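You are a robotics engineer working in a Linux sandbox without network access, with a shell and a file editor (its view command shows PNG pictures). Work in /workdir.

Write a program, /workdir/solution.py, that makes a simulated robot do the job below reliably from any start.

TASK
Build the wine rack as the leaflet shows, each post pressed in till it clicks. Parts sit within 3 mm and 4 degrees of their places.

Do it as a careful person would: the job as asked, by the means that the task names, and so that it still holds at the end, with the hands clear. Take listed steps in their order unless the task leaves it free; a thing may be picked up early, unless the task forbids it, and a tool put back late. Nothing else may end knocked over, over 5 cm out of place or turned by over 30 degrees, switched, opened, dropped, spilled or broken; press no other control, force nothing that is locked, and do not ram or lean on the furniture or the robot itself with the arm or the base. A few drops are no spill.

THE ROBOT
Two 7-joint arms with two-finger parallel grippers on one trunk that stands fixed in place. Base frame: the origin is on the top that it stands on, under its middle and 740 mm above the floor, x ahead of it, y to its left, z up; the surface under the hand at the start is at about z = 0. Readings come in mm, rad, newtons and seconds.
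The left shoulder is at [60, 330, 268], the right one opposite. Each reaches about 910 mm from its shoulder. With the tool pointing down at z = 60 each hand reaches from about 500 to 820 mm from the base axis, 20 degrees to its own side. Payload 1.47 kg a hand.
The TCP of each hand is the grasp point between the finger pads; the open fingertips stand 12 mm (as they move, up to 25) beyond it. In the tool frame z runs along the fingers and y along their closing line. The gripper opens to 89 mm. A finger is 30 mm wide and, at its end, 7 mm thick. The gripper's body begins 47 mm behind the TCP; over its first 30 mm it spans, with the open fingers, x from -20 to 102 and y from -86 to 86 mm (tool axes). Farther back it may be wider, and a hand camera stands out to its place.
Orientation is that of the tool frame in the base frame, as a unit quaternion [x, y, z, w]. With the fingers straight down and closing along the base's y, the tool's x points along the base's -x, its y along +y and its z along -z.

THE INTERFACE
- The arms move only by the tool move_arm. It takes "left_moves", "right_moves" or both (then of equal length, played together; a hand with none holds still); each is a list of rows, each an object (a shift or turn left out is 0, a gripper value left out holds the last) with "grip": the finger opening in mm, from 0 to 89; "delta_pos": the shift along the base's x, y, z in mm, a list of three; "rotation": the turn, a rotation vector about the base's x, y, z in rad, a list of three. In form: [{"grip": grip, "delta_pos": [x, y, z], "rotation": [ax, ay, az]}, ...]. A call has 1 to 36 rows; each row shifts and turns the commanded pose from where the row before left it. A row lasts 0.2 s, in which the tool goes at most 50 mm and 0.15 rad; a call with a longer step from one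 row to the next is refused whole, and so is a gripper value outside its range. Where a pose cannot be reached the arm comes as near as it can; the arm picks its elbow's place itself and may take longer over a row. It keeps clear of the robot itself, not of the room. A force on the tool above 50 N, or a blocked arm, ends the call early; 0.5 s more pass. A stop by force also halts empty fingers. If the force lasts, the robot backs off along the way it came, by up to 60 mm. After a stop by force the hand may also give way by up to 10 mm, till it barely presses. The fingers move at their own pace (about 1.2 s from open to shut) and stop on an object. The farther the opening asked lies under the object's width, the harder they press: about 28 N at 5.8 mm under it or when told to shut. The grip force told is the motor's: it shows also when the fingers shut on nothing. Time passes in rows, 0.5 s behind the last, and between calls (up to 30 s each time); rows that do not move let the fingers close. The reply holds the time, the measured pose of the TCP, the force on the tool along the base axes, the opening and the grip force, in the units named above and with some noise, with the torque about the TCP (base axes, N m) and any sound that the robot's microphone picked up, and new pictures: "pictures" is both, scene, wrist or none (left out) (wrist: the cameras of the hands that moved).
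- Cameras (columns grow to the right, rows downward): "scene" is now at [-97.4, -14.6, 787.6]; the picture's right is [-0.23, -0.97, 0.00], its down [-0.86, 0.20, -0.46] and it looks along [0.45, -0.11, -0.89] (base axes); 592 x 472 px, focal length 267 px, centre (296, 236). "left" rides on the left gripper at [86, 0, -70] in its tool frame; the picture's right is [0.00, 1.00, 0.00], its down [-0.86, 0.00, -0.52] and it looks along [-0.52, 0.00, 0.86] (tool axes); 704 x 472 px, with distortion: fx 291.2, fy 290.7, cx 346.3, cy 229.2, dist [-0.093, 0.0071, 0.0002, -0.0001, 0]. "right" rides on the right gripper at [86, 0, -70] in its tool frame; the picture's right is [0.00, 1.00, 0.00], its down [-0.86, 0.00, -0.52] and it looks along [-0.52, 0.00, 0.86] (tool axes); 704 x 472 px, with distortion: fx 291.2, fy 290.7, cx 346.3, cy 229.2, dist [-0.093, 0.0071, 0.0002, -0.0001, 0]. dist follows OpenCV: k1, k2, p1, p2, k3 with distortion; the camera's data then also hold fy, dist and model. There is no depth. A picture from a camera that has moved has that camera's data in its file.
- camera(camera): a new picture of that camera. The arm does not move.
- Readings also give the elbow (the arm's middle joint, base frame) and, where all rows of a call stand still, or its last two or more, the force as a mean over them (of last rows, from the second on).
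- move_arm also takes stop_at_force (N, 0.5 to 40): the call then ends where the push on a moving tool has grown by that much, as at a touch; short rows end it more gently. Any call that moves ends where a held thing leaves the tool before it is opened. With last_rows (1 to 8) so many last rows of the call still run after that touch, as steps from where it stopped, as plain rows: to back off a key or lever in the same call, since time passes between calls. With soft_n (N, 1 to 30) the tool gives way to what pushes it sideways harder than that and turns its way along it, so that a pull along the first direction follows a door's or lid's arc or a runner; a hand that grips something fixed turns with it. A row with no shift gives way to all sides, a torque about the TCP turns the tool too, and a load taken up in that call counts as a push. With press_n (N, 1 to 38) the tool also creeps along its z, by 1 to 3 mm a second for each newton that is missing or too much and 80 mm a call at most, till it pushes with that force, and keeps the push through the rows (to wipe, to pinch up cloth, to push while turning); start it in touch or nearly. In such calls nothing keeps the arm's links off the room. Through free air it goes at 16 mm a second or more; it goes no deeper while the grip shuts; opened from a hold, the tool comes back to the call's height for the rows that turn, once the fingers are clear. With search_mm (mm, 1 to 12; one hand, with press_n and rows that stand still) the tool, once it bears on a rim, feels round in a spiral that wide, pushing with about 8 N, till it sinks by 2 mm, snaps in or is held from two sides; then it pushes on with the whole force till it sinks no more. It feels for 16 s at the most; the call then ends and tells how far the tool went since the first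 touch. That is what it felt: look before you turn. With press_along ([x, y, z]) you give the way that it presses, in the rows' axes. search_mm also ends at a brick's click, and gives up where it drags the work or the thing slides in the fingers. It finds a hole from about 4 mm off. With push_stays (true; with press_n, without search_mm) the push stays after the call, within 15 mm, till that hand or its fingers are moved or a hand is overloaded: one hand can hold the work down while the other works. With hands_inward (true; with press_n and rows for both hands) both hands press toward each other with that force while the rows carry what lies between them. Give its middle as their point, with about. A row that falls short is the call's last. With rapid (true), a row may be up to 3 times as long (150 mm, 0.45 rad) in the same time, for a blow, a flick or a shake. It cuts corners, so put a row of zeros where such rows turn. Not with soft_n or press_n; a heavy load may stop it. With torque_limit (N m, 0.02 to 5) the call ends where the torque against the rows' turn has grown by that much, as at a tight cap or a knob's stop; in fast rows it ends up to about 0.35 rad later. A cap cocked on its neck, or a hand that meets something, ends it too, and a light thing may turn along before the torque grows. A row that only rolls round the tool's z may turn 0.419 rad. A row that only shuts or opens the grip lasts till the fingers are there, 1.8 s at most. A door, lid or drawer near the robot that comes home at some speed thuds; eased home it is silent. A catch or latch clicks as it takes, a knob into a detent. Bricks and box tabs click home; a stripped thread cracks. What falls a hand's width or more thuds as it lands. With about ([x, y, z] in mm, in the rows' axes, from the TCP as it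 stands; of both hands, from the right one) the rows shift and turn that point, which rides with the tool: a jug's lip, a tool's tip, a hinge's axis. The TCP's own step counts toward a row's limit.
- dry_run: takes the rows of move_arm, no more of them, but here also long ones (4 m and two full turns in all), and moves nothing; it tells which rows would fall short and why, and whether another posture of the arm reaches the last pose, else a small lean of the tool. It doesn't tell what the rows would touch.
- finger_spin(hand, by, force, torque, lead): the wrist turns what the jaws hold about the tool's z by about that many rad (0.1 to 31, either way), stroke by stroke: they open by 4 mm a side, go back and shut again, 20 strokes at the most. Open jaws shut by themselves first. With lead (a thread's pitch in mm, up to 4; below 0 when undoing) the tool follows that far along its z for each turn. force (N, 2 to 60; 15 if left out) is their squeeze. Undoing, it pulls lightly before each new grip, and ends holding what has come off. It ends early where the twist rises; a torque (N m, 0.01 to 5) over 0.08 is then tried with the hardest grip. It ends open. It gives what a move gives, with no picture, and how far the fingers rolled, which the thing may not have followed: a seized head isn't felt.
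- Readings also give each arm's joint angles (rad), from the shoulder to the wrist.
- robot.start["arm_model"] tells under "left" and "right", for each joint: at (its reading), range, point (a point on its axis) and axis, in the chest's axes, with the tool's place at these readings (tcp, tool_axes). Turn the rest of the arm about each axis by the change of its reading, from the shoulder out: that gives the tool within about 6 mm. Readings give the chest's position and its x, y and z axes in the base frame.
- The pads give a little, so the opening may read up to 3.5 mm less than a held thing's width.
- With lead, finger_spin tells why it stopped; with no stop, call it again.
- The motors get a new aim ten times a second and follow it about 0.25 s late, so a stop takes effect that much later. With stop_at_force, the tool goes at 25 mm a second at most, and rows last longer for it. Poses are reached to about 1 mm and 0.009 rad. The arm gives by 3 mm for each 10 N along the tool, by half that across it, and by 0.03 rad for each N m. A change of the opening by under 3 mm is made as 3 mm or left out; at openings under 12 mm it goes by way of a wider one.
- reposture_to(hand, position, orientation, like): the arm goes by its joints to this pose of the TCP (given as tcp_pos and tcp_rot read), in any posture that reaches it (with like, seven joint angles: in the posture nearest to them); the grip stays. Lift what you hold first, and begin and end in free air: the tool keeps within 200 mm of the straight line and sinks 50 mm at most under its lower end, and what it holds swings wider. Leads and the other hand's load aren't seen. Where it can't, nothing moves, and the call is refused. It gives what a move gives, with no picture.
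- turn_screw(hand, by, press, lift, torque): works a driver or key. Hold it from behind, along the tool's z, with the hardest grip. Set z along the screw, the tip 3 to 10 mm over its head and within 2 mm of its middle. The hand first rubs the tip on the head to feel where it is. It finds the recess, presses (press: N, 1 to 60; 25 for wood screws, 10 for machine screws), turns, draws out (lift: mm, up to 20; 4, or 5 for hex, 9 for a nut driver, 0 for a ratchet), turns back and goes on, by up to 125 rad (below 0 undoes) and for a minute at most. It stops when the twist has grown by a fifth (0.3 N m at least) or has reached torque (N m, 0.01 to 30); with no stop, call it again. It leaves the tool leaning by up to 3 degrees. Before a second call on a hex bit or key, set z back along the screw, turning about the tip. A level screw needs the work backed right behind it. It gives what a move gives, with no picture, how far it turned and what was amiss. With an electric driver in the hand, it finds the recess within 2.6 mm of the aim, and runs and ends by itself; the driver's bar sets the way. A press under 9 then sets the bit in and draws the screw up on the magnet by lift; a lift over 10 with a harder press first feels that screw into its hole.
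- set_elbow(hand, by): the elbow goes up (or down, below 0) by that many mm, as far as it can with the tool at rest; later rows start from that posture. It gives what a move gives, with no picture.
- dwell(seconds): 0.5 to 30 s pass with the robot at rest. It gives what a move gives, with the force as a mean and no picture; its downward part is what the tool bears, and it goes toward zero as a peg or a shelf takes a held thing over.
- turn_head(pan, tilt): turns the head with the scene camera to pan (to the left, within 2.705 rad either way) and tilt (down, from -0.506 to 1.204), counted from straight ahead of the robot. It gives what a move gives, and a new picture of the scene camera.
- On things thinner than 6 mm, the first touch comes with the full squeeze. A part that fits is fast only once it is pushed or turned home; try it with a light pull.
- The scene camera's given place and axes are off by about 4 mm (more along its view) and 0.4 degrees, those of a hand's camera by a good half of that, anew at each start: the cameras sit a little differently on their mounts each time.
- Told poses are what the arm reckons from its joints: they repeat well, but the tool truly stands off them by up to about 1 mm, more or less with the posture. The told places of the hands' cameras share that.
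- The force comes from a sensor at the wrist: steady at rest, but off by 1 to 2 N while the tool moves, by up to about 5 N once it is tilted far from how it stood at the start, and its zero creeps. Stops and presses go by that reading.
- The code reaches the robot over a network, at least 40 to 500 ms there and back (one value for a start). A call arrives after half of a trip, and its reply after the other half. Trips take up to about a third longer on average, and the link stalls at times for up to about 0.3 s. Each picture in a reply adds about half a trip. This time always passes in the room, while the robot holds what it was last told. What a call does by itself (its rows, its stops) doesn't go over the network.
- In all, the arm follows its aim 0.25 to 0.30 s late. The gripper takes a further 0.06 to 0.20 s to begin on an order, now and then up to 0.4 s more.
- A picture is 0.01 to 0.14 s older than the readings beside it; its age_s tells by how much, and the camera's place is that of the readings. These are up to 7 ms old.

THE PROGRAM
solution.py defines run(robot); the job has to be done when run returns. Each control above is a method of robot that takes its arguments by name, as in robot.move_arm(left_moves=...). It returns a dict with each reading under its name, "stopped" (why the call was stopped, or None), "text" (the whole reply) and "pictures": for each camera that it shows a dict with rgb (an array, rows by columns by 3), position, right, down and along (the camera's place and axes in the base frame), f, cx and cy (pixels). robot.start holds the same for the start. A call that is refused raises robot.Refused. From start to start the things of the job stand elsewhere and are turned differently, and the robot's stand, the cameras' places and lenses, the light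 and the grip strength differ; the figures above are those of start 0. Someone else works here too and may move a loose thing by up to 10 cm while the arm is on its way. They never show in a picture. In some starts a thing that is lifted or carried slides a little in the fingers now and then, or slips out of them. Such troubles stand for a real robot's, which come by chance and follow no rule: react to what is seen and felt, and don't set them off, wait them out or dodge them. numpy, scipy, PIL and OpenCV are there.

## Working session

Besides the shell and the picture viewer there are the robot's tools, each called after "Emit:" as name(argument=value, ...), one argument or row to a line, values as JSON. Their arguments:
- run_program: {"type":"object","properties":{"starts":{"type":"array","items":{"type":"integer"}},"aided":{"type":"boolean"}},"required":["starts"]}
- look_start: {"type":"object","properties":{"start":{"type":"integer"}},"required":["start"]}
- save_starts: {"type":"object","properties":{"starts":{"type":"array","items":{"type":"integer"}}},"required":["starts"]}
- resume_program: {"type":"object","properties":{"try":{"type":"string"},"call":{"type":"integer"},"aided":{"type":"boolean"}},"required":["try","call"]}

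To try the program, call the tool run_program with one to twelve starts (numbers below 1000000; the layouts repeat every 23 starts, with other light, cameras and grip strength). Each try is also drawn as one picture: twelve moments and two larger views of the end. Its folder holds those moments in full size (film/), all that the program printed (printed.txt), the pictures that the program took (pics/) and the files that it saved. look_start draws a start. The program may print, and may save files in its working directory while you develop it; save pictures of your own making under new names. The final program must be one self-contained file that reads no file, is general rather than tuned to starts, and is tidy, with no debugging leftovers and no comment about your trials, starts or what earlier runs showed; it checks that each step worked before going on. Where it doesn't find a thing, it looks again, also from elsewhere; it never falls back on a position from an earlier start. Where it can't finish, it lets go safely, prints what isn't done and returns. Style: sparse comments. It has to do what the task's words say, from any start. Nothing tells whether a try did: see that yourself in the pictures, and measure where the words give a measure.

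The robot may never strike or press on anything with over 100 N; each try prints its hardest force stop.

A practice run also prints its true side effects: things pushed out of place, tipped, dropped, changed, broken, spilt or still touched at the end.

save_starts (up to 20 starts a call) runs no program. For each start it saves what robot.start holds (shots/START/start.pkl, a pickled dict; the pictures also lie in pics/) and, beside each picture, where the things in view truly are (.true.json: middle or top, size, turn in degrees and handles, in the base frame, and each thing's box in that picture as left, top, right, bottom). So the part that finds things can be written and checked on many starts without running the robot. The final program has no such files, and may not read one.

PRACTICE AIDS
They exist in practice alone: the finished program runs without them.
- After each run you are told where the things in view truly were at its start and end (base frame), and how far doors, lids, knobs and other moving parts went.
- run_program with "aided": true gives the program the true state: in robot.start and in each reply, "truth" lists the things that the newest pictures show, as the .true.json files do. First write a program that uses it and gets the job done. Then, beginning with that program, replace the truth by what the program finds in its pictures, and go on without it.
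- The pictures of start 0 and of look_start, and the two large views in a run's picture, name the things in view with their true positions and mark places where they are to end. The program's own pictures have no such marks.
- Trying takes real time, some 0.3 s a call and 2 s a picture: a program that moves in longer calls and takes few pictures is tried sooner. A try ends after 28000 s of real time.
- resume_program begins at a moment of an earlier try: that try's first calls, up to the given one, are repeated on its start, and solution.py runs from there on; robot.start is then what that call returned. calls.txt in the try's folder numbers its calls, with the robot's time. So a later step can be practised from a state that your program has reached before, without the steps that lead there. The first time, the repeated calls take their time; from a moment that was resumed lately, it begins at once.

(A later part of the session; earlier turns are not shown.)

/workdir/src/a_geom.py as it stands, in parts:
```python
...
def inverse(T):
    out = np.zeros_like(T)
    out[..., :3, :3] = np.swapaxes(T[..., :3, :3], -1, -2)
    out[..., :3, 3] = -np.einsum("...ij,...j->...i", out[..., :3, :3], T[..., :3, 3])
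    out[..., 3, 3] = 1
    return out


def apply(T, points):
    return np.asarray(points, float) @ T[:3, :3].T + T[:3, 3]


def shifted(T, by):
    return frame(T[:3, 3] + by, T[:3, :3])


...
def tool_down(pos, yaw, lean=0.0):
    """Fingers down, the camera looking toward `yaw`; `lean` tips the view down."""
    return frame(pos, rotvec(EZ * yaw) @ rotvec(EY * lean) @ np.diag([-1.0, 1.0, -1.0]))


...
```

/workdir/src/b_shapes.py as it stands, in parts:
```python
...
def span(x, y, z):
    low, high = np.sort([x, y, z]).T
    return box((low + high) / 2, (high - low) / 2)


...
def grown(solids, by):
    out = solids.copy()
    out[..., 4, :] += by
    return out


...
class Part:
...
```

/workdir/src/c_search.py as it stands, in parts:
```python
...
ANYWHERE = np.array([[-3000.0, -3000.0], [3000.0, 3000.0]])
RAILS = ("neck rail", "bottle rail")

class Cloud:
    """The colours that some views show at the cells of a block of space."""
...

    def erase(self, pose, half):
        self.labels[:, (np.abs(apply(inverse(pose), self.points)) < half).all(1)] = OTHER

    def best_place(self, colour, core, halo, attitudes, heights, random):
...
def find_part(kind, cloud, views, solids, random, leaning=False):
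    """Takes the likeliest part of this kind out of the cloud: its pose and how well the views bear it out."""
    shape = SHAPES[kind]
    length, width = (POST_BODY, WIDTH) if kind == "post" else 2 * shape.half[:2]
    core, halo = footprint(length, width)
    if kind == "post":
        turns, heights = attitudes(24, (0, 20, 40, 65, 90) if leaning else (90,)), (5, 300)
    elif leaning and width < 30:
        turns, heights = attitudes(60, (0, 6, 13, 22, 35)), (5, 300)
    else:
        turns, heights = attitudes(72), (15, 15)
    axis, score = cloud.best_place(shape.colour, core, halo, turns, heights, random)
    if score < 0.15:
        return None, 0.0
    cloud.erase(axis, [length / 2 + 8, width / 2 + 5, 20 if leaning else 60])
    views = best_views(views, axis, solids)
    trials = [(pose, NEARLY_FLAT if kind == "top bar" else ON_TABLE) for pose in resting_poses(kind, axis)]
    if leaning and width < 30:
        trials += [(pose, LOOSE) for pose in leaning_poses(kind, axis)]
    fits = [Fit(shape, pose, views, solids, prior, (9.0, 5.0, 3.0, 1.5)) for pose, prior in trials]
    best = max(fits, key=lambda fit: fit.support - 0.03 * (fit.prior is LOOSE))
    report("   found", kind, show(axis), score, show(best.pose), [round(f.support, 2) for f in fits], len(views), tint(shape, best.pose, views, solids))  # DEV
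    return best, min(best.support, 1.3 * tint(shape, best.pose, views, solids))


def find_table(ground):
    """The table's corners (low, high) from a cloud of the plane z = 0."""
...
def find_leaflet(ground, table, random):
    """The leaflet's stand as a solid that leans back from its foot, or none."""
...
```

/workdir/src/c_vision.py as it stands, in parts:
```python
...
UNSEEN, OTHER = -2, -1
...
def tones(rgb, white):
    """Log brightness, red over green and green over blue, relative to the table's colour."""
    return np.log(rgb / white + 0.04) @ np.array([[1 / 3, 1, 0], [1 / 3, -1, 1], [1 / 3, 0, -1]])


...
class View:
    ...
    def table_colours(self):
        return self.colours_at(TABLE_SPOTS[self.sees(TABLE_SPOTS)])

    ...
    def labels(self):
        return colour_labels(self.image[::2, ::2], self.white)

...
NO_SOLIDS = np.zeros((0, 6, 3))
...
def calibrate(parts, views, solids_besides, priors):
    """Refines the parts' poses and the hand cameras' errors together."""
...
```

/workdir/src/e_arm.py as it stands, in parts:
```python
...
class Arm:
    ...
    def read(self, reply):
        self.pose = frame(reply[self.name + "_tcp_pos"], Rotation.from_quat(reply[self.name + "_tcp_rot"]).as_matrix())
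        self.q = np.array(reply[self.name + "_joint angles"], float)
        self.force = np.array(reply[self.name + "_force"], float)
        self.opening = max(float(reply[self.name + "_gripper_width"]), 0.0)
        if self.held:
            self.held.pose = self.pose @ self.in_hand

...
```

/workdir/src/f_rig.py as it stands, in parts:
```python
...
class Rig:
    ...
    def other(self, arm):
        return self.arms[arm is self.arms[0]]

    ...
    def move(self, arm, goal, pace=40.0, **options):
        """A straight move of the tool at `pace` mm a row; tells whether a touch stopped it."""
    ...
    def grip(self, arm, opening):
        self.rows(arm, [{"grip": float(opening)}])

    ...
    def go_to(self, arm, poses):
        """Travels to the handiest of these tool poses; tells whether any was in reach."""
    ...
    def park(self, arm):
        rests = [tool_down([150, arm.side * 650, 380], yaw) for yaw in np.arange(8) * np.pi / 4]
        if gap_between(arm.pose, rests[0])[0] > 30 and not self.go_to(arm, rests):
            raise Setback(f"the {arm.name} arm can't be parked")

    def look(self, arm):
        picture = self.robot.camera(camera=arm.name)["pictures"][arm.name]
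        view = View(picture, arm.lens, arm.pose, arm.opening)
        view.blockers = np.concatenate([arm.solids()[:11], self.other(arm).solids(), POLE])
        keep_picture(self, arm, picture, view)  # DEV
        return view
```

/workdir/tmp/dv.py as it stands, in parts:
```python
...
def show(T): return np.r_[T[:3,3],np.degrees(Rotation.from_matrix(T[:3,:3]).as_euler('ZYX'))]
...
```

View /workdir/tmp/m.png

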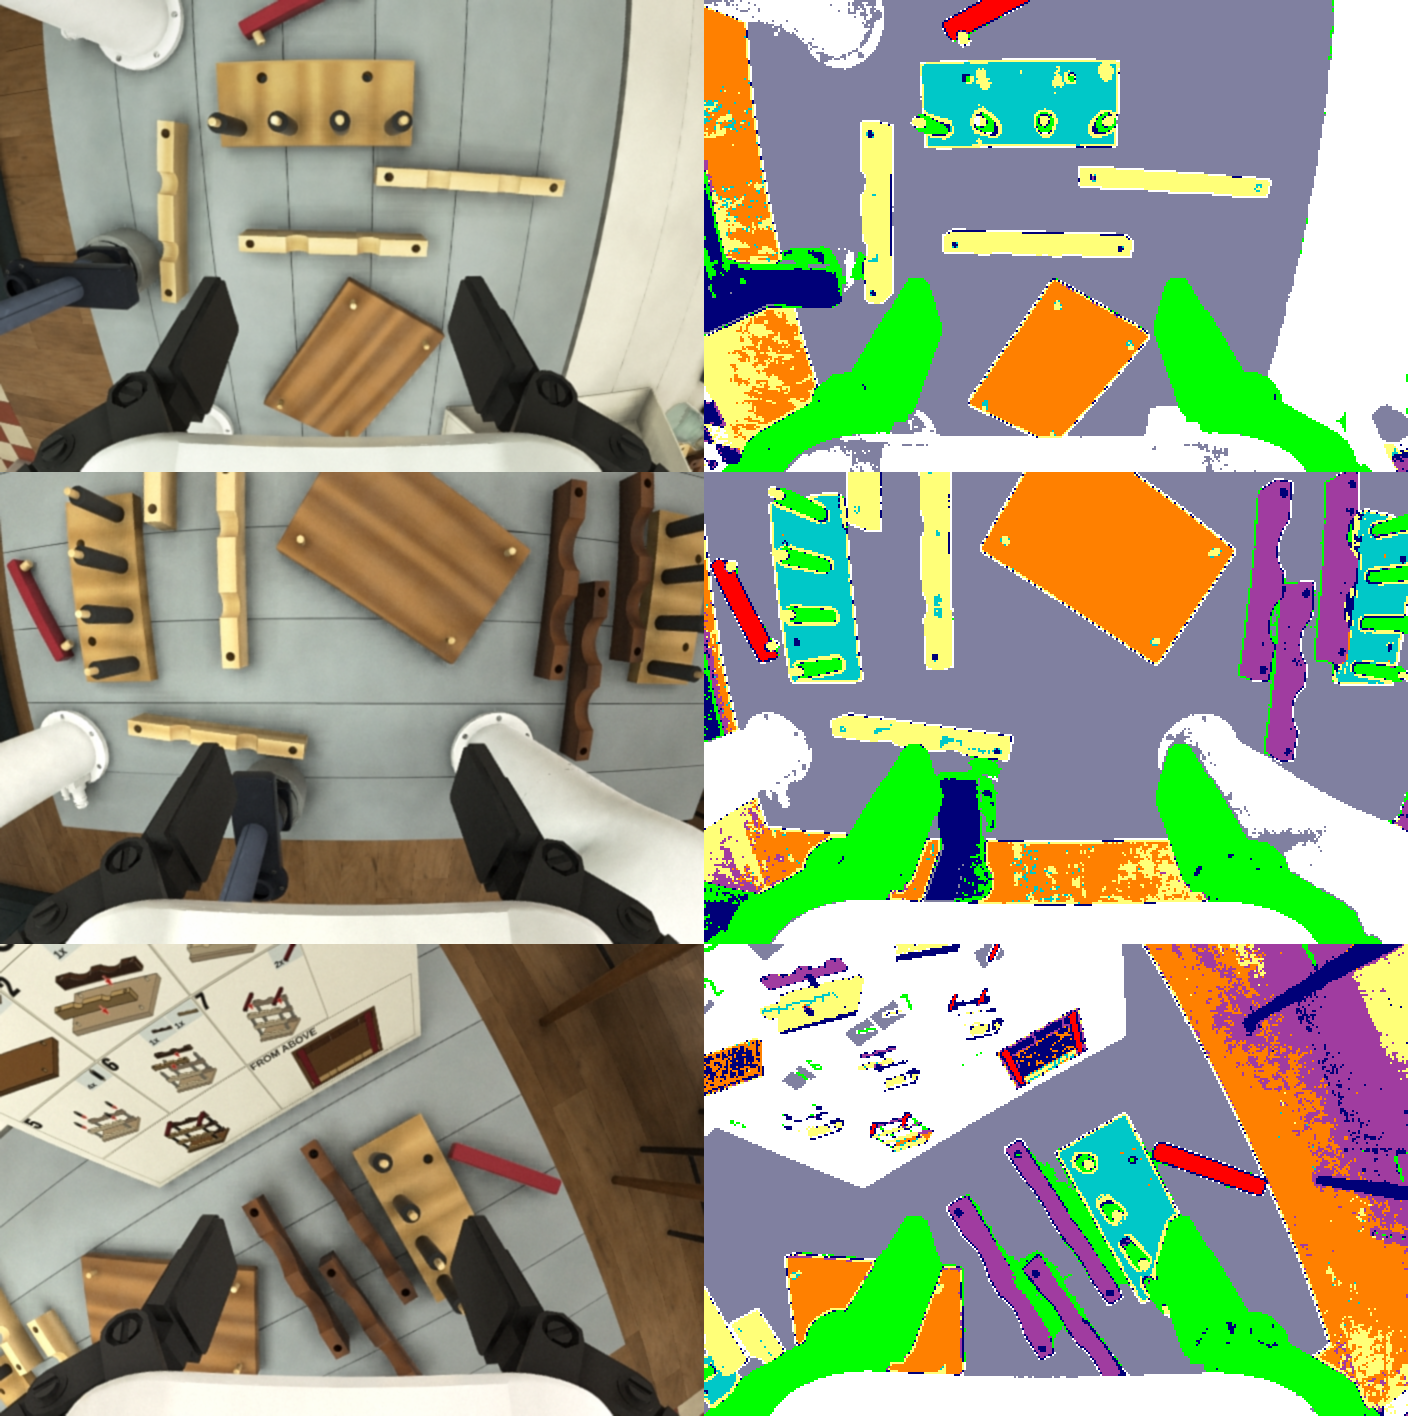

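```bash
cd /workdir && ls runs | head -40; ls tmp; for r in runs/00[5-7]*; do echo == $r; cut -c1-260 $r/printed.txt | tail -45; done
```

```text
003_start1
004_start1
005_start1
006_start1
007_start1
008_start0
008_start12
008_start21
009_start21
009_start3
010_start23
010_start24
010_start25
010_start26
010_start27
010_start28
010_start29
010_start30
010_start31
010_start32
010_start33
010_start34
a.py
armfit.py
build.py
c1.py
c2.py
c3.py
c4.py
cal5.pkl
col.pkl
dv.py
e2.py
e3.py
e4.py
e5.py
e6.py
exp_base.py
fake.py
leaf.png
m.png
m0.png
m1.png
m2.png
m3.png
mont.py
scanlib.py
sum.py
t1.py
t2.py
t3.py
v0.py
== runs/005_start1
    want [ 0.551 -0.383  0.467  2.382  0.     1.355  2.538] got [ 0.504 -0.393  0.506  2.381  0.017  1.356  2.524] 3.3
REP [234.  81. 220.] left [233.6, 81.3, 219.9] [-0.699, 0.7, -0.107, -0.105] F [0.1, 0.6, 0.1] M [-0.09, 0.01, -0.01] w 88.9 0.1 None 44.8 []
    want [-0.221 -0.364  0.754  2.348 -2.527 -0.998  1.764] got [-0.218 -0.37   0.749  2.353 -2.524 -0.997  1.759] 2.3
REP [234.  81. 220.] left [233.9, 81.5, 219.9] [0.988, -0.023, 0.15, 0.005] F [0.3, 0.0, 0.7] M [0.01, 0.08, -0.01] w 88.9 0.1 None 48.2 []
    want [ 1.288 -0.716 -0.135  2.715 -0.419  1.048  1.334] got [ 1.269 -0.723 -0.12   2.721 -0.408  1.04   1.319] 2.2
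REP [234.  81. 140.] left [233.7, 81.0, 140.3] [0.39, 0.921, -0.001, 0.001] F [0.0, 0.1, 0.6] M [0.0, 0.0, 0.0] w 88.9 0.1 None 51.6 []
    want [-0.88  -0.455  1.561  2.275 -2.573 -0.954 -0.473] got [-0.876 -0.471  1.546  2.279 -2.553 -0.963 -0.497] 1.8
REP [234.  81. 350.] left [233.9, 80.6, 349.8] [-0.377, 0.893, -0.095, -0.228] F [-0.1, 0.6, -0.3] M [-0.1, 0.0, 0.03] w 88.9 0.0 None 56.0 []
    want [ 0.674 -0.597 -0.072  2.293  0.453  1.532 -1.764] got [ 0.681 -0.595 -0.077  2.292  0.45   1.532 -1.761] 2.3
REP [234.  81. 140.] left [233.5, 81.5, 139.3] [0.928, 0.36, 0.094, -0.036] F [-0.1, 0.0, 0.3] M [0.01, 0.0, 0.0] w 88.9 0.0 None 60.2 []
    want [-0.033  0.371  1.383  2.258  2.501 -1.026 -0.645] got [-0.031  0.37   1.384  2.26   2.499 -1.026 -0.644] 2.2
REP [414.  74. 100.] left [414.1, 74.5, 100.3] [0.216, 0.971, 0.021, -0.097] F [-0.2, -0.1, -0.1] M [0.02, -0.04, -0.01] w 88.9 0.0 None 64.6 []
    want [-0.54   0.591  1.259  2.111 -0.567  1.121 -2.538] got [-0.541  0.585  1.257  2.112 -0.56   1.117 -2.543] 2.1
REP [ 300. -114.  140.] left [300.1, -113.9, 140.6] [0.703, 0.704, 0.07, -0.071] F [-0.2, -0.1, -0.3] M [0.03, -0.03, 0.0] w 88.9 0.0 None 71.3 []
    want [-1.443 -0.422  2.472  1.83   0.173  1.157  2.538] got [-1.332 -0.464  2.335  1.829  0.25   1.169  2.484] 3.3
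REP [300. 440. 170.] left [299.9, 440.1, 169.6] [0.705, 0.702, 0.07, -0.071] F [-0.1, -0.7, -0.2] M [0.09, 0.0, 0.0] w 88.9 0.1 None 77.0 []
    want [ 1.013 -0.368 -1.004  2.448  2.526 -1.002 -1.162] got [ 1.009 -0.363 -1.005  2.447  2.531 -1.    -1.175] 2.9
REP [340. 470. 170.] left [340.3, 470.3, 169.8] [0.0, 0.995, -0.003, -0.101] F [0.2, -0.1, 0.0] M [0.0, 0.0, 0.0] w 88.9 0.0 None 79.5 []
    want [ 1.742 -0.474 -1.872  2.049  2.633 -1.211  0.129] got [ 1.717 -0.524 -1.819  2.049  2.59  -1.236  0.175] 1.4
REP [370. 400. 170.] left [369.9, 399.9, 170.0] [-0.562, 0.821, -0.057, -0.083] F [0.1, 0.4, 0.0] M [-0.05, 0.0, -0.01] w 88.9 0.1 None 83.9 []
    want [-0.078 -0.357 -0.232  2.549  0.088  1.066 -2.28 ] got [-0.061 -0.356 -0.25   2.546  0.084  1.068 -2.276] 2.3
REP [260. 521. 130.] left [259.9, 520.9, 130.3] [-0.702, 0.705, -0.072, -0.072] F [-0.1, 0.3, 0.0] M [-0.05, -0.01, 0.0] w 88.9 0.0 None 85.5 []
    want [-0.469 -0.439 -0.39   2.72  -0.031  0.978 -2.366] got [-0.442 -0.442 -0.421  2.716 -0.042  0.983 -2.363] 0.8
REP [150. 620. 350.] left [149.5, 619.8, 350.2] [-0.605, 0.796, -0.002, 0.003] F [-0.2, 0.0, 0.0] M [0.01, -0.02, 0.0] w 88.9 0.2 None 87.3 []
    want [-0.165 -0.868 -0.665  2.187 -0.494  1.688 -2.538] got [-0.169 -0.871 -0.663  2.189 -0.492  1.684 -2.541] 0.9
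REP [234.  81. 220.] right [233.1, 80.4, 220.0] [0.0, 0.989, 0.001, -0.149] F [0.0, -0.2, -0.4] M [0.01, 0.02, 0.0] w 88.9 0.2 None 92.2 []
    want [ 0.73   0.045  0.318  2.009  0.258  1.253 -2.194] got [ 0.874  0.04   0.173  2.014  0.265  1.251 -2.197] 2.7
REP [234.  81. 220.] right [233.7, 80.9, 220.2] [-0.698, 0.7, -0.107, -0.106] F [-0.1, -0.4, 0.0] M [0.06, -0.04, 0.01] w 88.9 0.0 None 98.5 []
    want [-0.822 -0.408  1.876  1.839  0.237  1.448  2.538] got [-0.789 -0.463  1.817  1.834  0.286  1.464  2.499] 3.1
REP [234.  81. 220.] right [234.4, 80.8, 219.9] [0.7, 0.699, 0.106, -0.104] F [0.1, -0.2, 0.3] M [0.0, 0.05, 0.0] w 88.9 0.0 None 102.8 []
    want [ 1.491 -0.261 -0.354  2.414  0.055  0.701 -0.473] got [ 1.436 -0.257 -0.302  2.414  0.072  0.702 -0.482] 2.2
REP [234.  81. 140.] right [233.7, 80.8, 139.5] [-0.39, 0.921, 0.001, 0.002] F [-0.3, -0.1, 0.0] M [0.0, -0.05, -0.01] w 88.9 0.1 None 106.0 []
    want [-0.21   0.239  1.415  2.257 -0.311  0.871 -2.538] got [-0.223  0.253  1.431  2.258 -0.332  0.871 -2.524] 1.6
REP [234.  81. 300.] right [233.7, 80.6, 299.9] [0.914, -0.354, 0.184, 0.071] F [0.0, -0.1, 0.3] M [0.06, -0.01, 0.01] w 88.9 0.0 None 112.2 []
    want [-0.715 -0.067  2.036  1.81  -0.292  1.498  2.108] got [-0.639 -0.075  1.953  1.812 -0.283  1.494  2.098] 3.0
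REP [ 280. -150.  140.] right [280.0, -150.6, 140.3] [-0.703, 0.704, -0.069, -0.069] F [0.2, 0.1, 0.0] M [0.0, 0.01, 0.0] w 88.9 0.0 None 115.0 []
    want [ 0.352 -0.447  0.43   2.69   0.039  0.998  2.28 ] got [ 0.353 -0.45   0.426  2.691  0.042  0.997  2.278] 1.5
REP [ 330. -300.  170.] right [329.5, -300.2, 170.1] [-0.001, 0.995, 0.002, -0.101] F [-0.4, 0.3, -0.1] M [-0.06, -0.05, 0.01] w 88.9 0.0 None 117.6 []
    want [-1.038 -0.871  0.991  2.571  0.637  1.422  2.624] got [-1.04  -0.869  0.99   2.569  0.637  1.426  2.621] 1.4
REP [ 370. -478.  110.] right [369.8, -478.6, 110.3] [0.323, 0.941, 0.034, -0.094] F [-0.3, 0.0, 0.4] M [-0.04, -0.03, -0.01] w 88.9 0.1 None 119.6 []
    want [-1.978 -0.738  1.424  2.42   0.774  1.238  2.71 ] got [-1.974 -0.717  1.422  2.423  0.759  1.225  2.721] 1.0
REP [ 370. -478.  110.] right [369.8, -478.0, 109.3] [0.941, -0.322, 0.094, 0.034] F [-0.4, 0.2, 0.0] M [-0.01, -0.07, 0.0] w 88.9 0.2 None 123.0 []
    want [ 0.15  -0.406 -0.653  2.801 -0.564  0.537  0.645] got [ 0.171 -0.41  -0.674  2.801 -0.588  0.541  0.663] 2.0
REP [ 370. -478.  110.] right [370.0, -478.2, 109.8] [-0.433, 0.896, -0.044, -0.09] F [-0.2, -0.2, -0.1] M [0.03, -0.04, 0.0] w 88.9 0.1 None 125.5 []
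    want [-0.664 -0.19   0.316  2.605 -0.186  0.788  2.022] got [-0.646 -0.19   0.298  2.608 -0.192  0.787  2.028] 1.4
== runs/006_start1
GO [292.4 194.3 220. ] left [292.1, 194.9, 219.9] [-0.002, 1.0, -0.001, -0.001] F [-0.1, -0.1, 0.0] M [0.02, -0.03, -0.01] w 41.0 0.0 None 90.2 []
REP [375. 435. 200.] left [374.4, 433.5, 200.3] [-0.001, 1.0, 0.0, -0.002] F [-0.3, 0.0, 0.1] M [0.0, -0.04, 0.0] w 41.0 0.0 None 92.6 []
    want [-0.969 -0.537  0.592  2.54   0.329  1.084  2.538] got [-0.984 -0.543  0.607  2.538  0.339  1.091  2.534] 1.3
GO [374.8 434.6 130. ] left [375.7, 435.7, 129.3] [0.0, 1.0, -0.002, 0.001] F [-0.1, 0.3, 0.1] M [-0.05, -0.01, -0.01] w 41.0 0.1 None 94.7 []
GO [374.8 434.6  60. ] left [375.0, 435.0, 60.4] [0.0, 1.0, 0.002, -0.001] F [-0.2, -0.3, -0.1] M [0.05, -0.04, 0.0] w 41.0 0.1 None 96.3 []
grip left [374.9, 435.0, 60.4] [0.0, 1.0, 0.002, -0.001] F [-0.2, -0.3, 0.1] M [0.05, -0.02, 0.0] w 22.0 28.1 None 98.0 []
GO [374.8 434.6  90. ] left [374.9, 434.3, 89.9] [0.0, 1.0, -0.002, 0.0] F [-0.1, -0.1, 0.0] M [0.03, -0.02, -0.01] w 22.0 28.0 None 99.7 []
GO [374.8 434.6 220. ] left [374.2, 434.5, 220.1] [0.0, 1.0, 0.002, 0.003] F [-0.1, 0.1, -0.2] M [-0.02, -0.03, -0.01] w 22.0 27.9 None 101.2 []
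REP [305. -25. 220.] left [305.5, -25.0, 219.9] [0.001, 1.0, 0.0, 0.001] F [-0.1, 0.1, -0.1] M [-0.01, -0.02, 0.0] w 22.0 28.0 None 107.3 []
    want [ 1.555 -0.136 -0.566  2.191 -0.083  1.067 -2.108] got [ 1.443 -0.129 -0.461  2.192 -0.066  1.066 -2.124] 5.5
GO [305.3 -25.4 120. ] left [305.1, -25.4, 119.9] [0.0, 1.0, 0.0, 0.0] F [-0.2, -0.1, -0.1] M [0.01, -0.02, -0.01] w 22.0 28.6 None 109.0 []
GO [305.3 -25.4 120. ] left [305.1, -25.6, 120.1] [0.0, 1.0, 0.0, 0.001] F [-0.2, 0.0, -0.2] M [0.0, -0.02, 0.01] w 22.0 27.8 None 110.0 []
down left [305.3, -25.4, 101.6] [0.0, 1.0, 0.0, 0.0] F [-0.1, -0.1, 0.5] M [0.01, -0.01, 0.0] w 22.0 27.9 stopped in row 8 (left hand): the force on the tool changed by as much as was asked; the commanded pose now lies on the row's line, as far along as the to
press20 left [305.8, -25.7, 100.2] [-0.001, 1.0, 0.001, 0.001] F [-4.1, 8.7, 20.7] M [0.27, 0.08, -0.01] w 22.0 27.7 None 114.6 ['heard: snap']
press35 left [307.3, -25.7, 91.1] [-0.001, 1.0, 0.001, 0.0] F [-6.8, 14.5, 34.1] M [0.38, 0.16, -0.02] w 22.0 28.0 None 116.9 []
grip left [307.3, -25.5, 91.5] [0.0, 1.0, -0.001, 0.001] F [-0.5, 0.4, 0.9] M [-0.03, -0.07, 0.0] w 41.4 0.1 None 119.4 []
GO [305.3 -25.4 220. ] left [303.0, -25.2, 204.7] [-0.001, 1.0, 0.001, 0.0] F [0.0, 0.2, 0.2] M [-0.02, 0.0, 0.0] w 41.4 0.0 None 121.0 []
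REP [310. 435. 200.] left [309.5, 435.6, 200.2] [0.001, 1.0, 0.002, 0.001] F [-0.3, 0.1, 0.1] M [0.0, -0.07, 0.0] w 41.4 0.1 None 124.8 []
    want [ 1.225  0.538 -1.993  2.307 -2.6   -1.136 -1.075] got [ 1.213  0.559 -1.995  2.311 -2.583 -1.143 -1.1  ] 2.1
GO [309.8 434.6 130. ] left [309.8, 433.8, 130.2] [0.0, 1.0, -0.001, -0.001] F [0.0, -0.1, 0.0] M [0.02, 0.01, 0.0] w 41.4 0.1 None 126.1 []
GO [309.8 434.6  60. ] left [310.4, 434.6, 59.9] [0.0, 1.0, -0.001, -0.001] F [-0.1, 0.2, 0.1] M [-0.02, -0.02, 0.0] w 41.4 0.0 None 127.7 []
grip left [310.3, 434.5, 60.0] [0.0, 1.0, -0.001, -0.001] F [-0.2, 0.0, 0.3] M [-0.02, -0.03, 0.0] w 22.0 27.8 None 129.2 []
GO [309.8 434.6  90. ] left [309.9, 434.7, 89.6] [0.0, 1.0, -0.001, -0.001] F [-0.1, -0.2, -0.3] M [0.02, -0.02, 0.0] w 22.0 28.1 None 131.0 []
GO [309.8 434.6 220. ] left [309.6, 434.5, 220.8] [-0.001, 1.0, 0.0, 0.003] F [0.1, -0.2, 0.0] M [0.03, 0.02, -0.01] w 22.0 27.6 None 132.4 []
REFUSED left [161. 187. 220.] [-0.237 -0.776  0.68   2.57  -2.661 -1.26   0.129] it found no way there; nothing moved
GO [161.2 186.6 120. ] left [242.6, 322.6, 174.0] [-0.001, 1.0, 0.0, 0.003] F [-0.1, -0.1, -0.1] M [0.02, -0.01, -0.01] w 22.0 28.0 None 134.5 ["left hand out of reach, approached as far as the arm can: row 6 (row 6: the arm would meet the robot's body; short 
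GO [161.2 186.6 120. ] left [242.9, 321.7, 173.6] [-0.001, 1.0, 0.0, 0.003] F [-0.2, -0.2, -0.2] M [0.03, -0.01, -0.01] w 22.0 27.2 None 135.4 ["left hand out of reach, approached as far as the arm can: row 1 (row 1: the arm would meet the robot's body; short 
down left [242.1, 321.7, 150.1] [-0.001, 1.0, -0.001, 0.003] F [-0.2, 0.1, 0.0] M [-0.01, -0.03, 0.0] w 22.0 27.7 None 137.8 []
search left [242.4, 321.7, 70.3] [-0.001, 1.0, 0.0, 0.003] F [-0.1, 0.2, 0.0] M [-0.03, -0.02, 0.0] w 22.0 27.8 None 150.4 []
grip left [242.4, 321.7, 70.3] [-0.001, 1.0, 0.0, 0.003] F [-0.1, 0.2, 0.0] M [-0.02, -0.02, 0.01] w 41.4 0.0 None 151.8 []
GO [161.2 186.6 220. ] left [242.1, 321.2, 70.7] [-0.001, 1.0, 0.0, 0.003] F [-0.2, 0.0, -0.1] M [0.0, -0.03, 0.0] w 41.4 0.1 None 152.7 ["left hand out of reach, approached as far as the arm can: row 1 (row 1: the arm would meet the robot's body; short by 42.
REP [245. 435. 200.] left [244.5, 435.3, 199.7] [0.0, 1.0, -0.001, 0.003] F [-0.1, 0.1, -0.2] M [-0.01, -0.02, -0.01] w 41.4 0.1 None 154.1 []
    want [ 1.297  0.694 -2.269  2.509 -2.584 -1.185 -1.334] got [ 1.285  0.702 -2.271  2.513 -2.574 -1.189 -1.353] 1.1
GO [244.8 434.6 130. ] left [246.1, 433.8, 130.6] [0.0, 1.0, 0.002, -0.003] F [0.1, -0.1, 0.0] M [0.01, 0.02, 0.0] w 41.4 0.0 None 155.3 []
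GO [244.8 434.6  60. ] left [244.3, 435.0, 60.3] [0.001, 1.0, 0.001, 0.001] F [-0.1, 0.1, 0.0] M [-0.02, -0.02, 0.0] w 41.4 0.0 None 157.0 []
grip left [244.2, 434.8, 60.2] [0.001, 1.0, 0.001, 0.001] F [0.0, 0.1, 0.3] M [-0.04, 0.01, 0.0] w 22.0 28.0 None 158.4 []
GO [244.8 434.6  90. ] left [245.0, 434.9, 90.2] [0.001, 1.0, 0.001, 0.001] F [0.0, -0.1, -0.1] M [0.02, 0.0, -0.01] w 22.0 28.2 None 160.2 []
GO [244.8 434.6 220. ] left [244.9, 434.7, 219.8] [0.0, 1.0, -0.003, -0.002] F [-0.1, -0.2, -0.3] M [0.02, -0.01, -0.01] w 22.0 28.3 None 161.7 []
REFUSED left [173. -33. 220.] [ 1.676 -0.311 -0.377  2.36  -0.128  1.075 -1.764] it found no way there; nothing moved
GO [173.  -33.1 120. ] left [234.9, 368.9, 205.8] [0.0, 1.0, -0.003, -0.002] F [-0.1, -0.1, -0.1] M [0.0, -0.01, 0.0] w 22.0 27.6 None 163.2 ["left hand out of reach, approached as far as the arm can: row 3 (row 3: the arm would meet the robot's body; short by
GO [173.  -33.1 120. ] left [234.8, 369.0, 205.5] [0.0, 1.0, -0.003, -0.002] F [-0.2, 0.1, -0.1] M [-0.01, -0.03, 0.0] w 22.0 27.8 None 164.0 ["left hand out of reach, approached as far as the arm can: row 1 (row 1: the arm would meet the robot's body; short b
down left [234.5, 368.9, 193.6] [0.0, 1.0, -0.003, -0.002] F [-0.1, 0.1, -0.2] M [-0.02, -0.02, 0.0] w 22.0 27.0 None 166.2 ["left hand out of reach, approached as far as the arm can: row 5 (row 5: the arm would meet the robot's body; short by 3.0 mm and 0.0 r
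search left [234.8, 368.5, 113.7] [-0.003, 1.0, -0.003, -0.002] F [-0.1, -0.1, -0.1] M [0.01, -0.02, 0.0] w 22.0 28.0 None 180.4 []
grip left [234.9, 368.5, 113.6] [-0.003, 1.0, -0.003, -0.002] F [-0.1, 0.0, 0.1] M [0.0, -0.02, 0.0] w 41.4 0.1 None 182.0 []
GO [173.  -33.1 220. ] left [172.4, -33.3, 219.0] [0.002, 1.0, 0.001, 0.0] F [0.0, 0.0, 0.0] M [-0.01, 0.0, 0.0] w 41.4 0.0 None 185.9 []
== runs/007_start1
   #63 t=111/57 right rep dq 0.00  -> [129.4, -640.3, 400.0] F[0.1, 0.1, 0.1] w43.7 
   #64 t=113/58 left rep dq 0.01  -> [424.0, 366.6, 360.7] F[0.6, 0.5, 0.4] w21.7 
   #65 t=116/59 left rep dq 0.00  -> [130.0, 639.6, 399.7] F[0.0, 0.0, 0.0] w21.7 
   #66 t=120/61 left rep dq 0.00  -> [290.4, 503.2, 338.5] F[0.1, -0.2, 0.4] w21.7 
   #67 t=124/62 left rep dq 0.01  -> [329.5, 400.5, 200.4] F[0.0, -0.1, 0.2] w21.7 
yaw 0 [120, 350, 60] left hand would fall short: row 16, 17, 18, 19, 20, 21, 22, 23, 24, 25, 26, 27, 28, 29, 30, 31, 32, 33, 34 (row 16: joint 4, 7 at its end (1 is at the shoulder); short by 8.0 mm and 0.0 rad; no clear posture reaches the last pose from here
  room [49.0, 47.0, 45.0, 51.0, 51.0, 50.0, 50.0, 47.0, 44.0, 40.0, 35.0, 31.0, 26.0, 21.0, 17.0, 11.0, 5.0, -2.0, -8.0, -14.0, -20.0, -27.0, -33.0, -39.0, -46.0, -56.0, -73.0, nan, nan, nan, nan, nan, nan, -72.0]
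  slack [0.4, 0.34, 0.3, 0.26, 0.24, 0.22, 0.2, 0.17, 0.15, 0.13, 0.11, 0.08, 0.06, 0.04, 0.01, -0.01, -0.03, -0.06, -0.08, -0.11, -0.14, -0.16, -0.19, -0.22, -0.25, -0.29, -0.34, nan, nan, nan, nan, nan, nan, -0.88]
yaw 0 [150, 480, 60] every row is in reach
  room [49.0, 47.0, 45.0, 51.0, 51.0, 51.0, 50.0, 50.0, 49.0, 49.0, 48.0, 47.0, 45.0, 42.0, 40.0, 38.0, 35.0, 33.0, 31.0, 29.0, 27.0, 24.0, 22.0, 19.0, 17.0, 15.0, 13.0, 11.0, 9.0, 8.0, 7.0, 6.0, 5.0, 4.0]
  slack [0.4, 0.34, 0.3, 0.26, 0.25, 0.23, 0.21, 0.2, 0.18, 0.17, 0.15, 0.14, 0.12, 0.11, 0.09, 0.08, 0.07, 0.05, 0.04, 0.03, 0.01, 0.0, -0.01, -0.02, -0.03, -0.04, -0.05, -0.06, -0.06, -0.07, -0.08, -0.08, -0.09, -0.09]
yaw 0 [150, 250, 60] left hand would fall short: row 16, 17, 18, 19, 20, 21, 22, 23, 24, 25, 26, 27, 28, 29, 30, 31, 32, 33, 34 (row 16: the arm would meet the robot's body; short by 6.0 mm and 0.0 rad; another posture of the arm reaches the last pose)
  room [49.0, 47.0, 45.0, 51.0, 51.0, 51.0, 49.0, 45.0, 42.0, 38.0, 33.0, 28.0, 24.0, 19.0, 15.0, 10.0, 5.0, -0.0, -5.0, -10.0, -15.0, -19.0, -24.0, -28.0, -32.0, -36.0, -39.0, -43.0, -46.0, -49.0, -52.0, -56.0, -59.0, -62.0]
  slack [0.4, 0.34, 0.3, 0.26, 0.24, 0.22, 0.2, 0.18, 0.16, 0.14, 0.12, 0.1, 0.08, 0.06, 0.04, 0.02, -0.0, -0.02, -0.04, -0.06, -0.08, -0.1, -0.12, -0.13, -0.15, -0.17, -0.19, -0.2, -0.22, -0.25, -0.32, -0.4, -0.47, -0.54]
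   #68 t=128/64 left rep dq 0.02  -> [328.3, 399.3, 206.9] F[-0.3, 0.1, 0.0] w21.7 
   #69 t=131/66 left rep dq 0.01  -> [330.3, 400.3, 200.0] F[-0.3, 0.1, -0.1] w21.7 
yaw 1.57 [120, 350, 60] left hand would fall short: row 21, 22, 23, 24, 25, 26, 27, 28, 29, 30, 31, 32, 33, 34 (row 21: joint 2, 4 at its end (1 is at the shoulder); short by 8.0 mm and 0.0 rad; no clear posture reaches the last pose from here)
  room [47.0, 46.0, 47.0, 53.0, 53.0, 53.0, 53.0, 52.0, 52.0, 51.0, 51.0, 50.0, 46.0, 39.0, 32.0, 25.0, 18.0, 11.0, 4.0, -4.0, -11.0, -19.0, -26.0, -35.0, -43.0, -53.0, -66.0, nan, nan, nan, nan, nan, nan, nan]
  slack [0.39, 0.32, 0.28, 0.24, 0.22, 0.2, 0.17, 0.15, 0.13, 0.1, 0.08, 0.06, 0.03, 0.01, -0.02, -0.04, -0.06, -0.09, -0.11, -0.14, -0.16, -0.19, -0.21, -0.24, -0.27, -0.3, -0.35, nan, nan, nan, nan, nan, nan, nan]
yaw 1.57 [150, 480, 60] every row is in reach
  room [47.0, 46.0, 47.0, 53.0, 53.0, 53.0, 53.0, 52.0, 52.0, 52.0, 51.0, 51.0, 50.0, 50.0, 49.0, 49.0, 48.0, 46.0, 43.0, 39.0, 36.0, 32.0, 29.0, 26.0, 23.0, 20.0, 17.0, 15.0, 12.0, 10.0, 8.0, 7.0, 5.0, 4.0]
  slack [0.39, 0.32, 0.28, 0.24, 0.23, 0.21, 0.19, 0.18, 0.16, 0.15, 0.13, 0.12, 0.1, 0.09, 0.07, 0.06, 0.05, 0.03, 0.02, 0.01, -0.0, -0.01, -0.02, -0.03, -0.04, -0.05, -0.06, -0.07, -0.07, -0.08, -0.08, -0.09, -0.09, -0.09]
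yaw 1.57 [150, 250, 60] left hand would fall short: row 23, 24, 25, 26, 27, 29, 31, 33 (row 23: joint 2, 4 at its end (1 is at the shoulder); short by 9.0 mm and 0.0 rad; another posture of the arm reaches the last pose)
  room [47.0, 46.0, 47.0, 53.0, 53.0, 53.0, 53.0, 53.0, 53.0, 52.0, 52.0, 52.0, 48.0, 42.0, 36.0, 30.0, 23.0, 17.0, 11.0, 5.0, -1.0, -6.0, -12.0, -17.0, -22.0, -27.0, -31.0, -36.0, -40.0, -43.0, -46.0, -49.0, -52.0, -55.0]
  slack [0.39, 0.32, 0.28, 0.24, 0.22, 0.2, 0.18, 0.15, 0.13, 0.11, 0.09, 0.07, 0.04, 0.02, 0.0, -0.02, -0.04, -0.06, -0.08, -0.1, -0.12, -0.13, -0.15, -0.17, -0.19, -0.2, -0.22, -0.23, -0.25, -0.26, -0.27, -0.28, -0.29, -0.3]
   #70 t=134/68 left rep dq 0.01  -> [330.1, 400.1, 199.6] F[-0.1, -0.2, 0.2] w21.7 
yaw 3.14 [120, 350, 60] left hand would fall short: row 21, 22, 23, 24, 25, 26, 27, 28, 29, 30, 31, 32, 33, 34 (row 21: joint 2, 4 at its end (1 is at the shoulder); short by 8.0 mm and 0.0 rad; no clear posture reaches the last pose from here)
  room [47.0, 48.0, 54.0, 59.0, 58.0, 58.0, 58.0, 58.0, 58.0, 57.0, 57.0, 52.0, 46.0, 39.0, 32.0, 25.0, 18.0, 11.0, 3.0, -4.0, -11.0, -19.0, -27.0, -35.0, -43.0, -53.0, -66.0, nan, nan, nan, nan, nan, nan, nan]
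  slack [0.39, 0.32, 0.28, 0.25, 0.22, 0.2, 0.17, 0.15, 0.13, 0.1, 0.08, 0.06, 0.03, 0.01, -0.01, -0.04, -0.06, -0.09, -0.11, -0.13, -0.16, -0.19, -0.21, -0.24, -0.27, -0.3, -0.35, nan, nan, nan, nan, nan, nan, nan]
yaw 3.14 [150, 480, 60] every row is in reach
  room [47.0, 48.0, 54.0, 59.0, 58.0, 58.0, 58.0, 57.0, 57.0, 56.0, 56.0, 56.0, 55.0, 55.0, 54.0, 53.0, 51.0, 47.0, 43.0, 40.0, 36.0, 33.0, 29.0, 26.0, 23.0, 20.0, 18.0, 15.0, 13.0, 11.0, 9.0, 7.0, 6.0, 5.0]
  slack [0.39, 0.32, 0.28, 0.25, 0.23, 0.21, 0.2, 0.18, 0.16, 0.15, 0.13, 0.12, 0.1, 0.09, 0.07, 0.06, 0.05, 0.03, 0.02, 0.01, -0.0, -0.01, -0.02, -0.03, -0.04, -0.05, -0.06, -0.07, -0.07, -0.08, -0.08, -0.09, -0.09, -0.09]
yaw 3.14 [150, 250, 60] left hand would fall short: row 23, 24, 25, 26, 27, 29, 31, 33 (row 23: joint 2, 4 at its end (1 is at the shoulder); short by 9.0 mm and 0.0 rad; another posture of the arm reaches the last pose)
  room [47.0, 48.0, 54.0, 59.0, 59.0, 59.0, 59.0, 59.0, 59.0, 59.0, 58.0, 54.0, 48.0, 42.0, 36.0, 29.0, 23.0, 17.0, 11.0, 5.0, -1.0, -7.0, -12.0, -17.0, -22.0, -27.0, -32.0, -36.0, -40.0, -43.0, -47.0, -49.0, -53.0, -55.0]
  slack [0.39, 0.32, 0.28, 0.25, 0.22, 0.2, 0.18, 0.15, 0.13, 0.11, 0.09, 0.07, 0.04, 0.02, 0.0, -0.02, -0.04, -0.06, -0.08, -0.1, -0.11, -0.13, -0.15, -0.17, -0.18, -0.2, -0.22, -0.23, -0.25, -0.26, -0.27, -0.28, -0.29, -0.3]
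   #71 t=137/69 left rep dq 0.02  -> [329.6, 400.0, 200.5] F[0.3, 0.0, 0.2] w21.7 
yaw -1.57 [120, 350, 60] left hand would fall short: row 21, 22, 23, 24, 25, 26, 27, 28, 29, 30, 31, 32, 33, 34 (row 21: joint 2, 4 at its end (1 is at the shoulder); short by 8.0 mm and 0.0 rad; no clear posture reaches the last pose from here)
  room [47.0, 46.0, 48.0, 54.0, 54.0, 54.0, 53.0, 53.0, 53.0, 52.0, 52.0, 51.0, 46.0, 39.0, 32.0, 25.0, 18.0, 11.0, 4.0, -3.0, -11.0, -18.0, -26.0, -34.0, -43.0, -53.0, -66.0, nan, nan, nan, nan, nan, nan, nan]
  slack [0.39, 0.32, 0.28, 0.24, 0.22, 0.2, 0.17, 0.15, 0.13, 0.1, 0.08, 0.06, 0.03, 0.01, -0.02, -0.04, -0.06, -0.09, -0.11, -0.14, -0.16, -0.19, -0.21, -0.24, -0.27, -0.3, -0.35, nan, nan, nan, nan, nan, nan, nan]
yaw -1.57 [150, 480, 60] every row is in reach
  room [47.0, 46.0, 48.0, 54.0, 54.0, 53.0, 53.0, 53.0, 53.0, 52.0, 52.0, 51.0, 51.0, 51.0, 50.0, 50.0, 49.0, 46.0, 42.0, 39.0, 35.0, 31.0, 28.0, 25.0, 22.0, 19.0, 16.0, 14.0, 11.0, 9.0, 7.0, 6.0, 4.0, 3.0]
  slack [0.39, 0.32, 0.28, 0.24, 0.23, 0.21, 0.19, 0.18, 0.16, 0.15, 0.13, 0.12, 0.1, 0.09, 0.07, 0.06, 0.05, 0.04, 0.02, 0.01, 0.0, -0.01, -0.02, -0.03, -0.04, -0.05, -0.06, -0.06, -0.07, -0.07, -0.08, -0.08, -0.09, -0.09]
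yaw -1.57 [150, 250, 60] left hand would fall short: row 23, 24, 25, 26, 27, 29, 31, 33 (row 23: joint 2, 4 at its end (1 is at the shoulder); short by 9.0 mm and 0.0 rad; another posture of the arm reaches the last pose)
  room [47.0, 46.0, 48.0, 54.0, 54.0, 54.0, 54.0, 54.0, 53.0, 53.0, 53.0, 53.0, 49.0, 43.0, 37.0, 31.0, 24.0, 18.0, 12.0, 6.0, 0.0, -5.0, -11.0, -16.0, -21.0, -26.0, -31.0, -35.0, -39.0, -43.0, -46.0, -49.0, -52.0, -55.0]
  slack [0.39, 0.32, 0.28, 0.24, 0.22, 0.2, 0.18, 0.15, 0.13, 0.11, 0.09, 0.06, 0.04, 0.02, 0.0, -0.02, -0.04, -0.06, -0.08, -0.1, -0.12, -0.14, -0.15, -0.17, -0.19, -0.2, -0.22, -0.23, -0.25, -0.26, -0.27, -0.28, -0.29, -0.3]
```

```bash
cd /workdir && python - <<'EOF'
import re
p='src/c_search.py'; s=open(p).read()
s=s.replace('''    def erase(self, pose, half):
        self.labels[:, (np.abs(apply(inverse(pose), self.points)) < half).all(1)] = OTHER
''','''    def erase(self, pose, half):
        self.labels[:, (np.abs(apply(inverse(pose), self.points)) < half).all(1)] = OTHER
''')
s=s.replace("cloud.erase(axis, [length / 2 + 8, width / 2 + 5, 20 if leaning else 60])","cloud.erase(axis, [length / 2 + 8, width / 2 + 5, 18])")
open(p,'w').write(s)
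EOF
cat > src/g_lookout.py <<'EOF'
from f_rig import *  # DEV


# ---------------------------------------------------------------- keeping track of the parts

STOCK = {"base": 1, "holder": 2, "neck rail": 3, "bottle rail": 3, "top bar": 2, "post": 8}
STATIONS = [(330, 150, -90, 0.3), (240, 110, 180, 0.3), (470, 200, 180, 0.45),
            (430, 540, -150, 0.45), (300, 660, -90, 0.4), (130, 600, 180, 0.35)]
MORE_STATIONS = [(420, 60, 0, 0.3), (400, 340, 90, 0.3), (250, 560, 0, 0.3), (0, 620, -90, 0.3), (130, 130, -135, 0.2)]
CONVINCING = 0.45


def camera_at(eye, yaw, lean):
    pose = tool_down(eye, yaw, lean)
    return shifted(pose, -pose[:3, :3] @ [86, 0, -70])


def learn_whites(views):
    for lens in {view.lens for view in views}:
        colours = np.concatenate([view.table_colours() for view in views if view.lens is lens])
        for tolerance in (0.15, 0.05, 0.02):
            tone = tones(colours, np.median(colours, 0))
            colours = colours[(np.abs(tone[:, 1:]) < tolerance).all(1)]
        lens.white = np.median(colours, 0)


class Lookout(Rig):
    def __init__(self, robot):
        super().__init__(robot)
        self.rack, self.table = [], ANYWHERE

    def loose(self):
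        taken = self.rack + [arm.held for arm in self.arms]
        return [part for part in self.parts if part not in taken and part.kind != "holder"]

    def missing(self):
        return [kind for kind, count in STOCK.items() for _ in range(count - sum(p.kind == kind for p in self.parts))]

    def screens(self, *parts):
        """What may hide these parts from a camera."""
        return np.concatenate([NO_SOLIDS] + [grown(part.solids, -0.5) for part in self.parts if part not in parts])

    def tour(self, stations):
        views = []
        for arm in self.arms:
            self.park(self.other(arm))
            self.grip(arm, 89)
            for x, y, yaw, lean in stations:
                for height in (400, 520):
                    if self.go_to(arm, [camera_at([x, arm.side * y, height], arm.side * math.radians(yaw), lean)]):
                        views.append(self.look(arm))
                        break
        return views

    def views_round(self, spot):
        views = []
        for arm in sorted(self.arms, key=lambda arm: -arm.side * spot[1]):
            if arm.held or len(views) > 2:
                continue
            self.park(self.other(arm))
            self.grip(arm, 89)
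            for bearing in np.arange(4) * np.pi / 2:
                poses = [camera_at([spot[0] - reach * math.cos(yaw), spot[1] - reach * math.sin(yaw), height], yaw, lean)
                         for yaw in bearing + np.array([-0.4, 0, 0.4])
                         for reach, height, lean in ((140, 340, -0.1), (120, 470, 0.1))]
                if self.go_to(arm, poses):
                    views.append(self.look(arm))
        return views

    def survey(self):
        for arm in self.arms:
            self.move(arm, tool_down([min(arm.pose[0, 3], 400), arm.pose[1, 3], 330], 0))
        views = self.tour(STATIONS)
        self.take_stock(views)
        if self.missing():
            self.take_stock(views + self.tour(MORE_STATIONS))

    def take_stock(self, views):
        learn_whites(views)
        ground = Cloud(views, [-150, -950, 0], [950, 950, 0])
        self.table = find_table(ground)
        leaflet = find_leaflet(ground, self.table, self.random)
        self.scenery = np.concatenate([leaflet, span((self.table[1, 0], 1500), (-1500, 1500), (0, 330))[None]])
        cloud = Cloud(views, [*self.table[0], 10], [*self.table[1], 20], leaflet, self.table)
        self.parts, priors = [], []
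        for kind in self.missing()[:-STOCK["post"]]:
            fit, score = find_part(kind, cloud, views, self.screens(), self.random)
            if score > 0.3:
                found = [Part(kind, fit.pose)] if kind != "holder" else stocked_holder(fit.pose, views)
                self.parts += found
                priors += [fit.prior] * len(found)
                if kind == "base":
                    calibrate(self.parts, views, self.screens, priors)
        calibrate(self.parts, views, self.screens, priors)
        for part in list(self.parts):
            fit, score = choose_pose(part.kind, part.pose, views, self.screens(part))
            part.pose, part.prior = fit.pose, fit.prior
            report("   ", part.kind, show(part.pose), score)  # DEV
            if score < CONVINCING:
                self.parts.remove(part)
        self.rack = [part for part in self.parts if part.kind == "base"]
EOF
```

```text
(no output)
```

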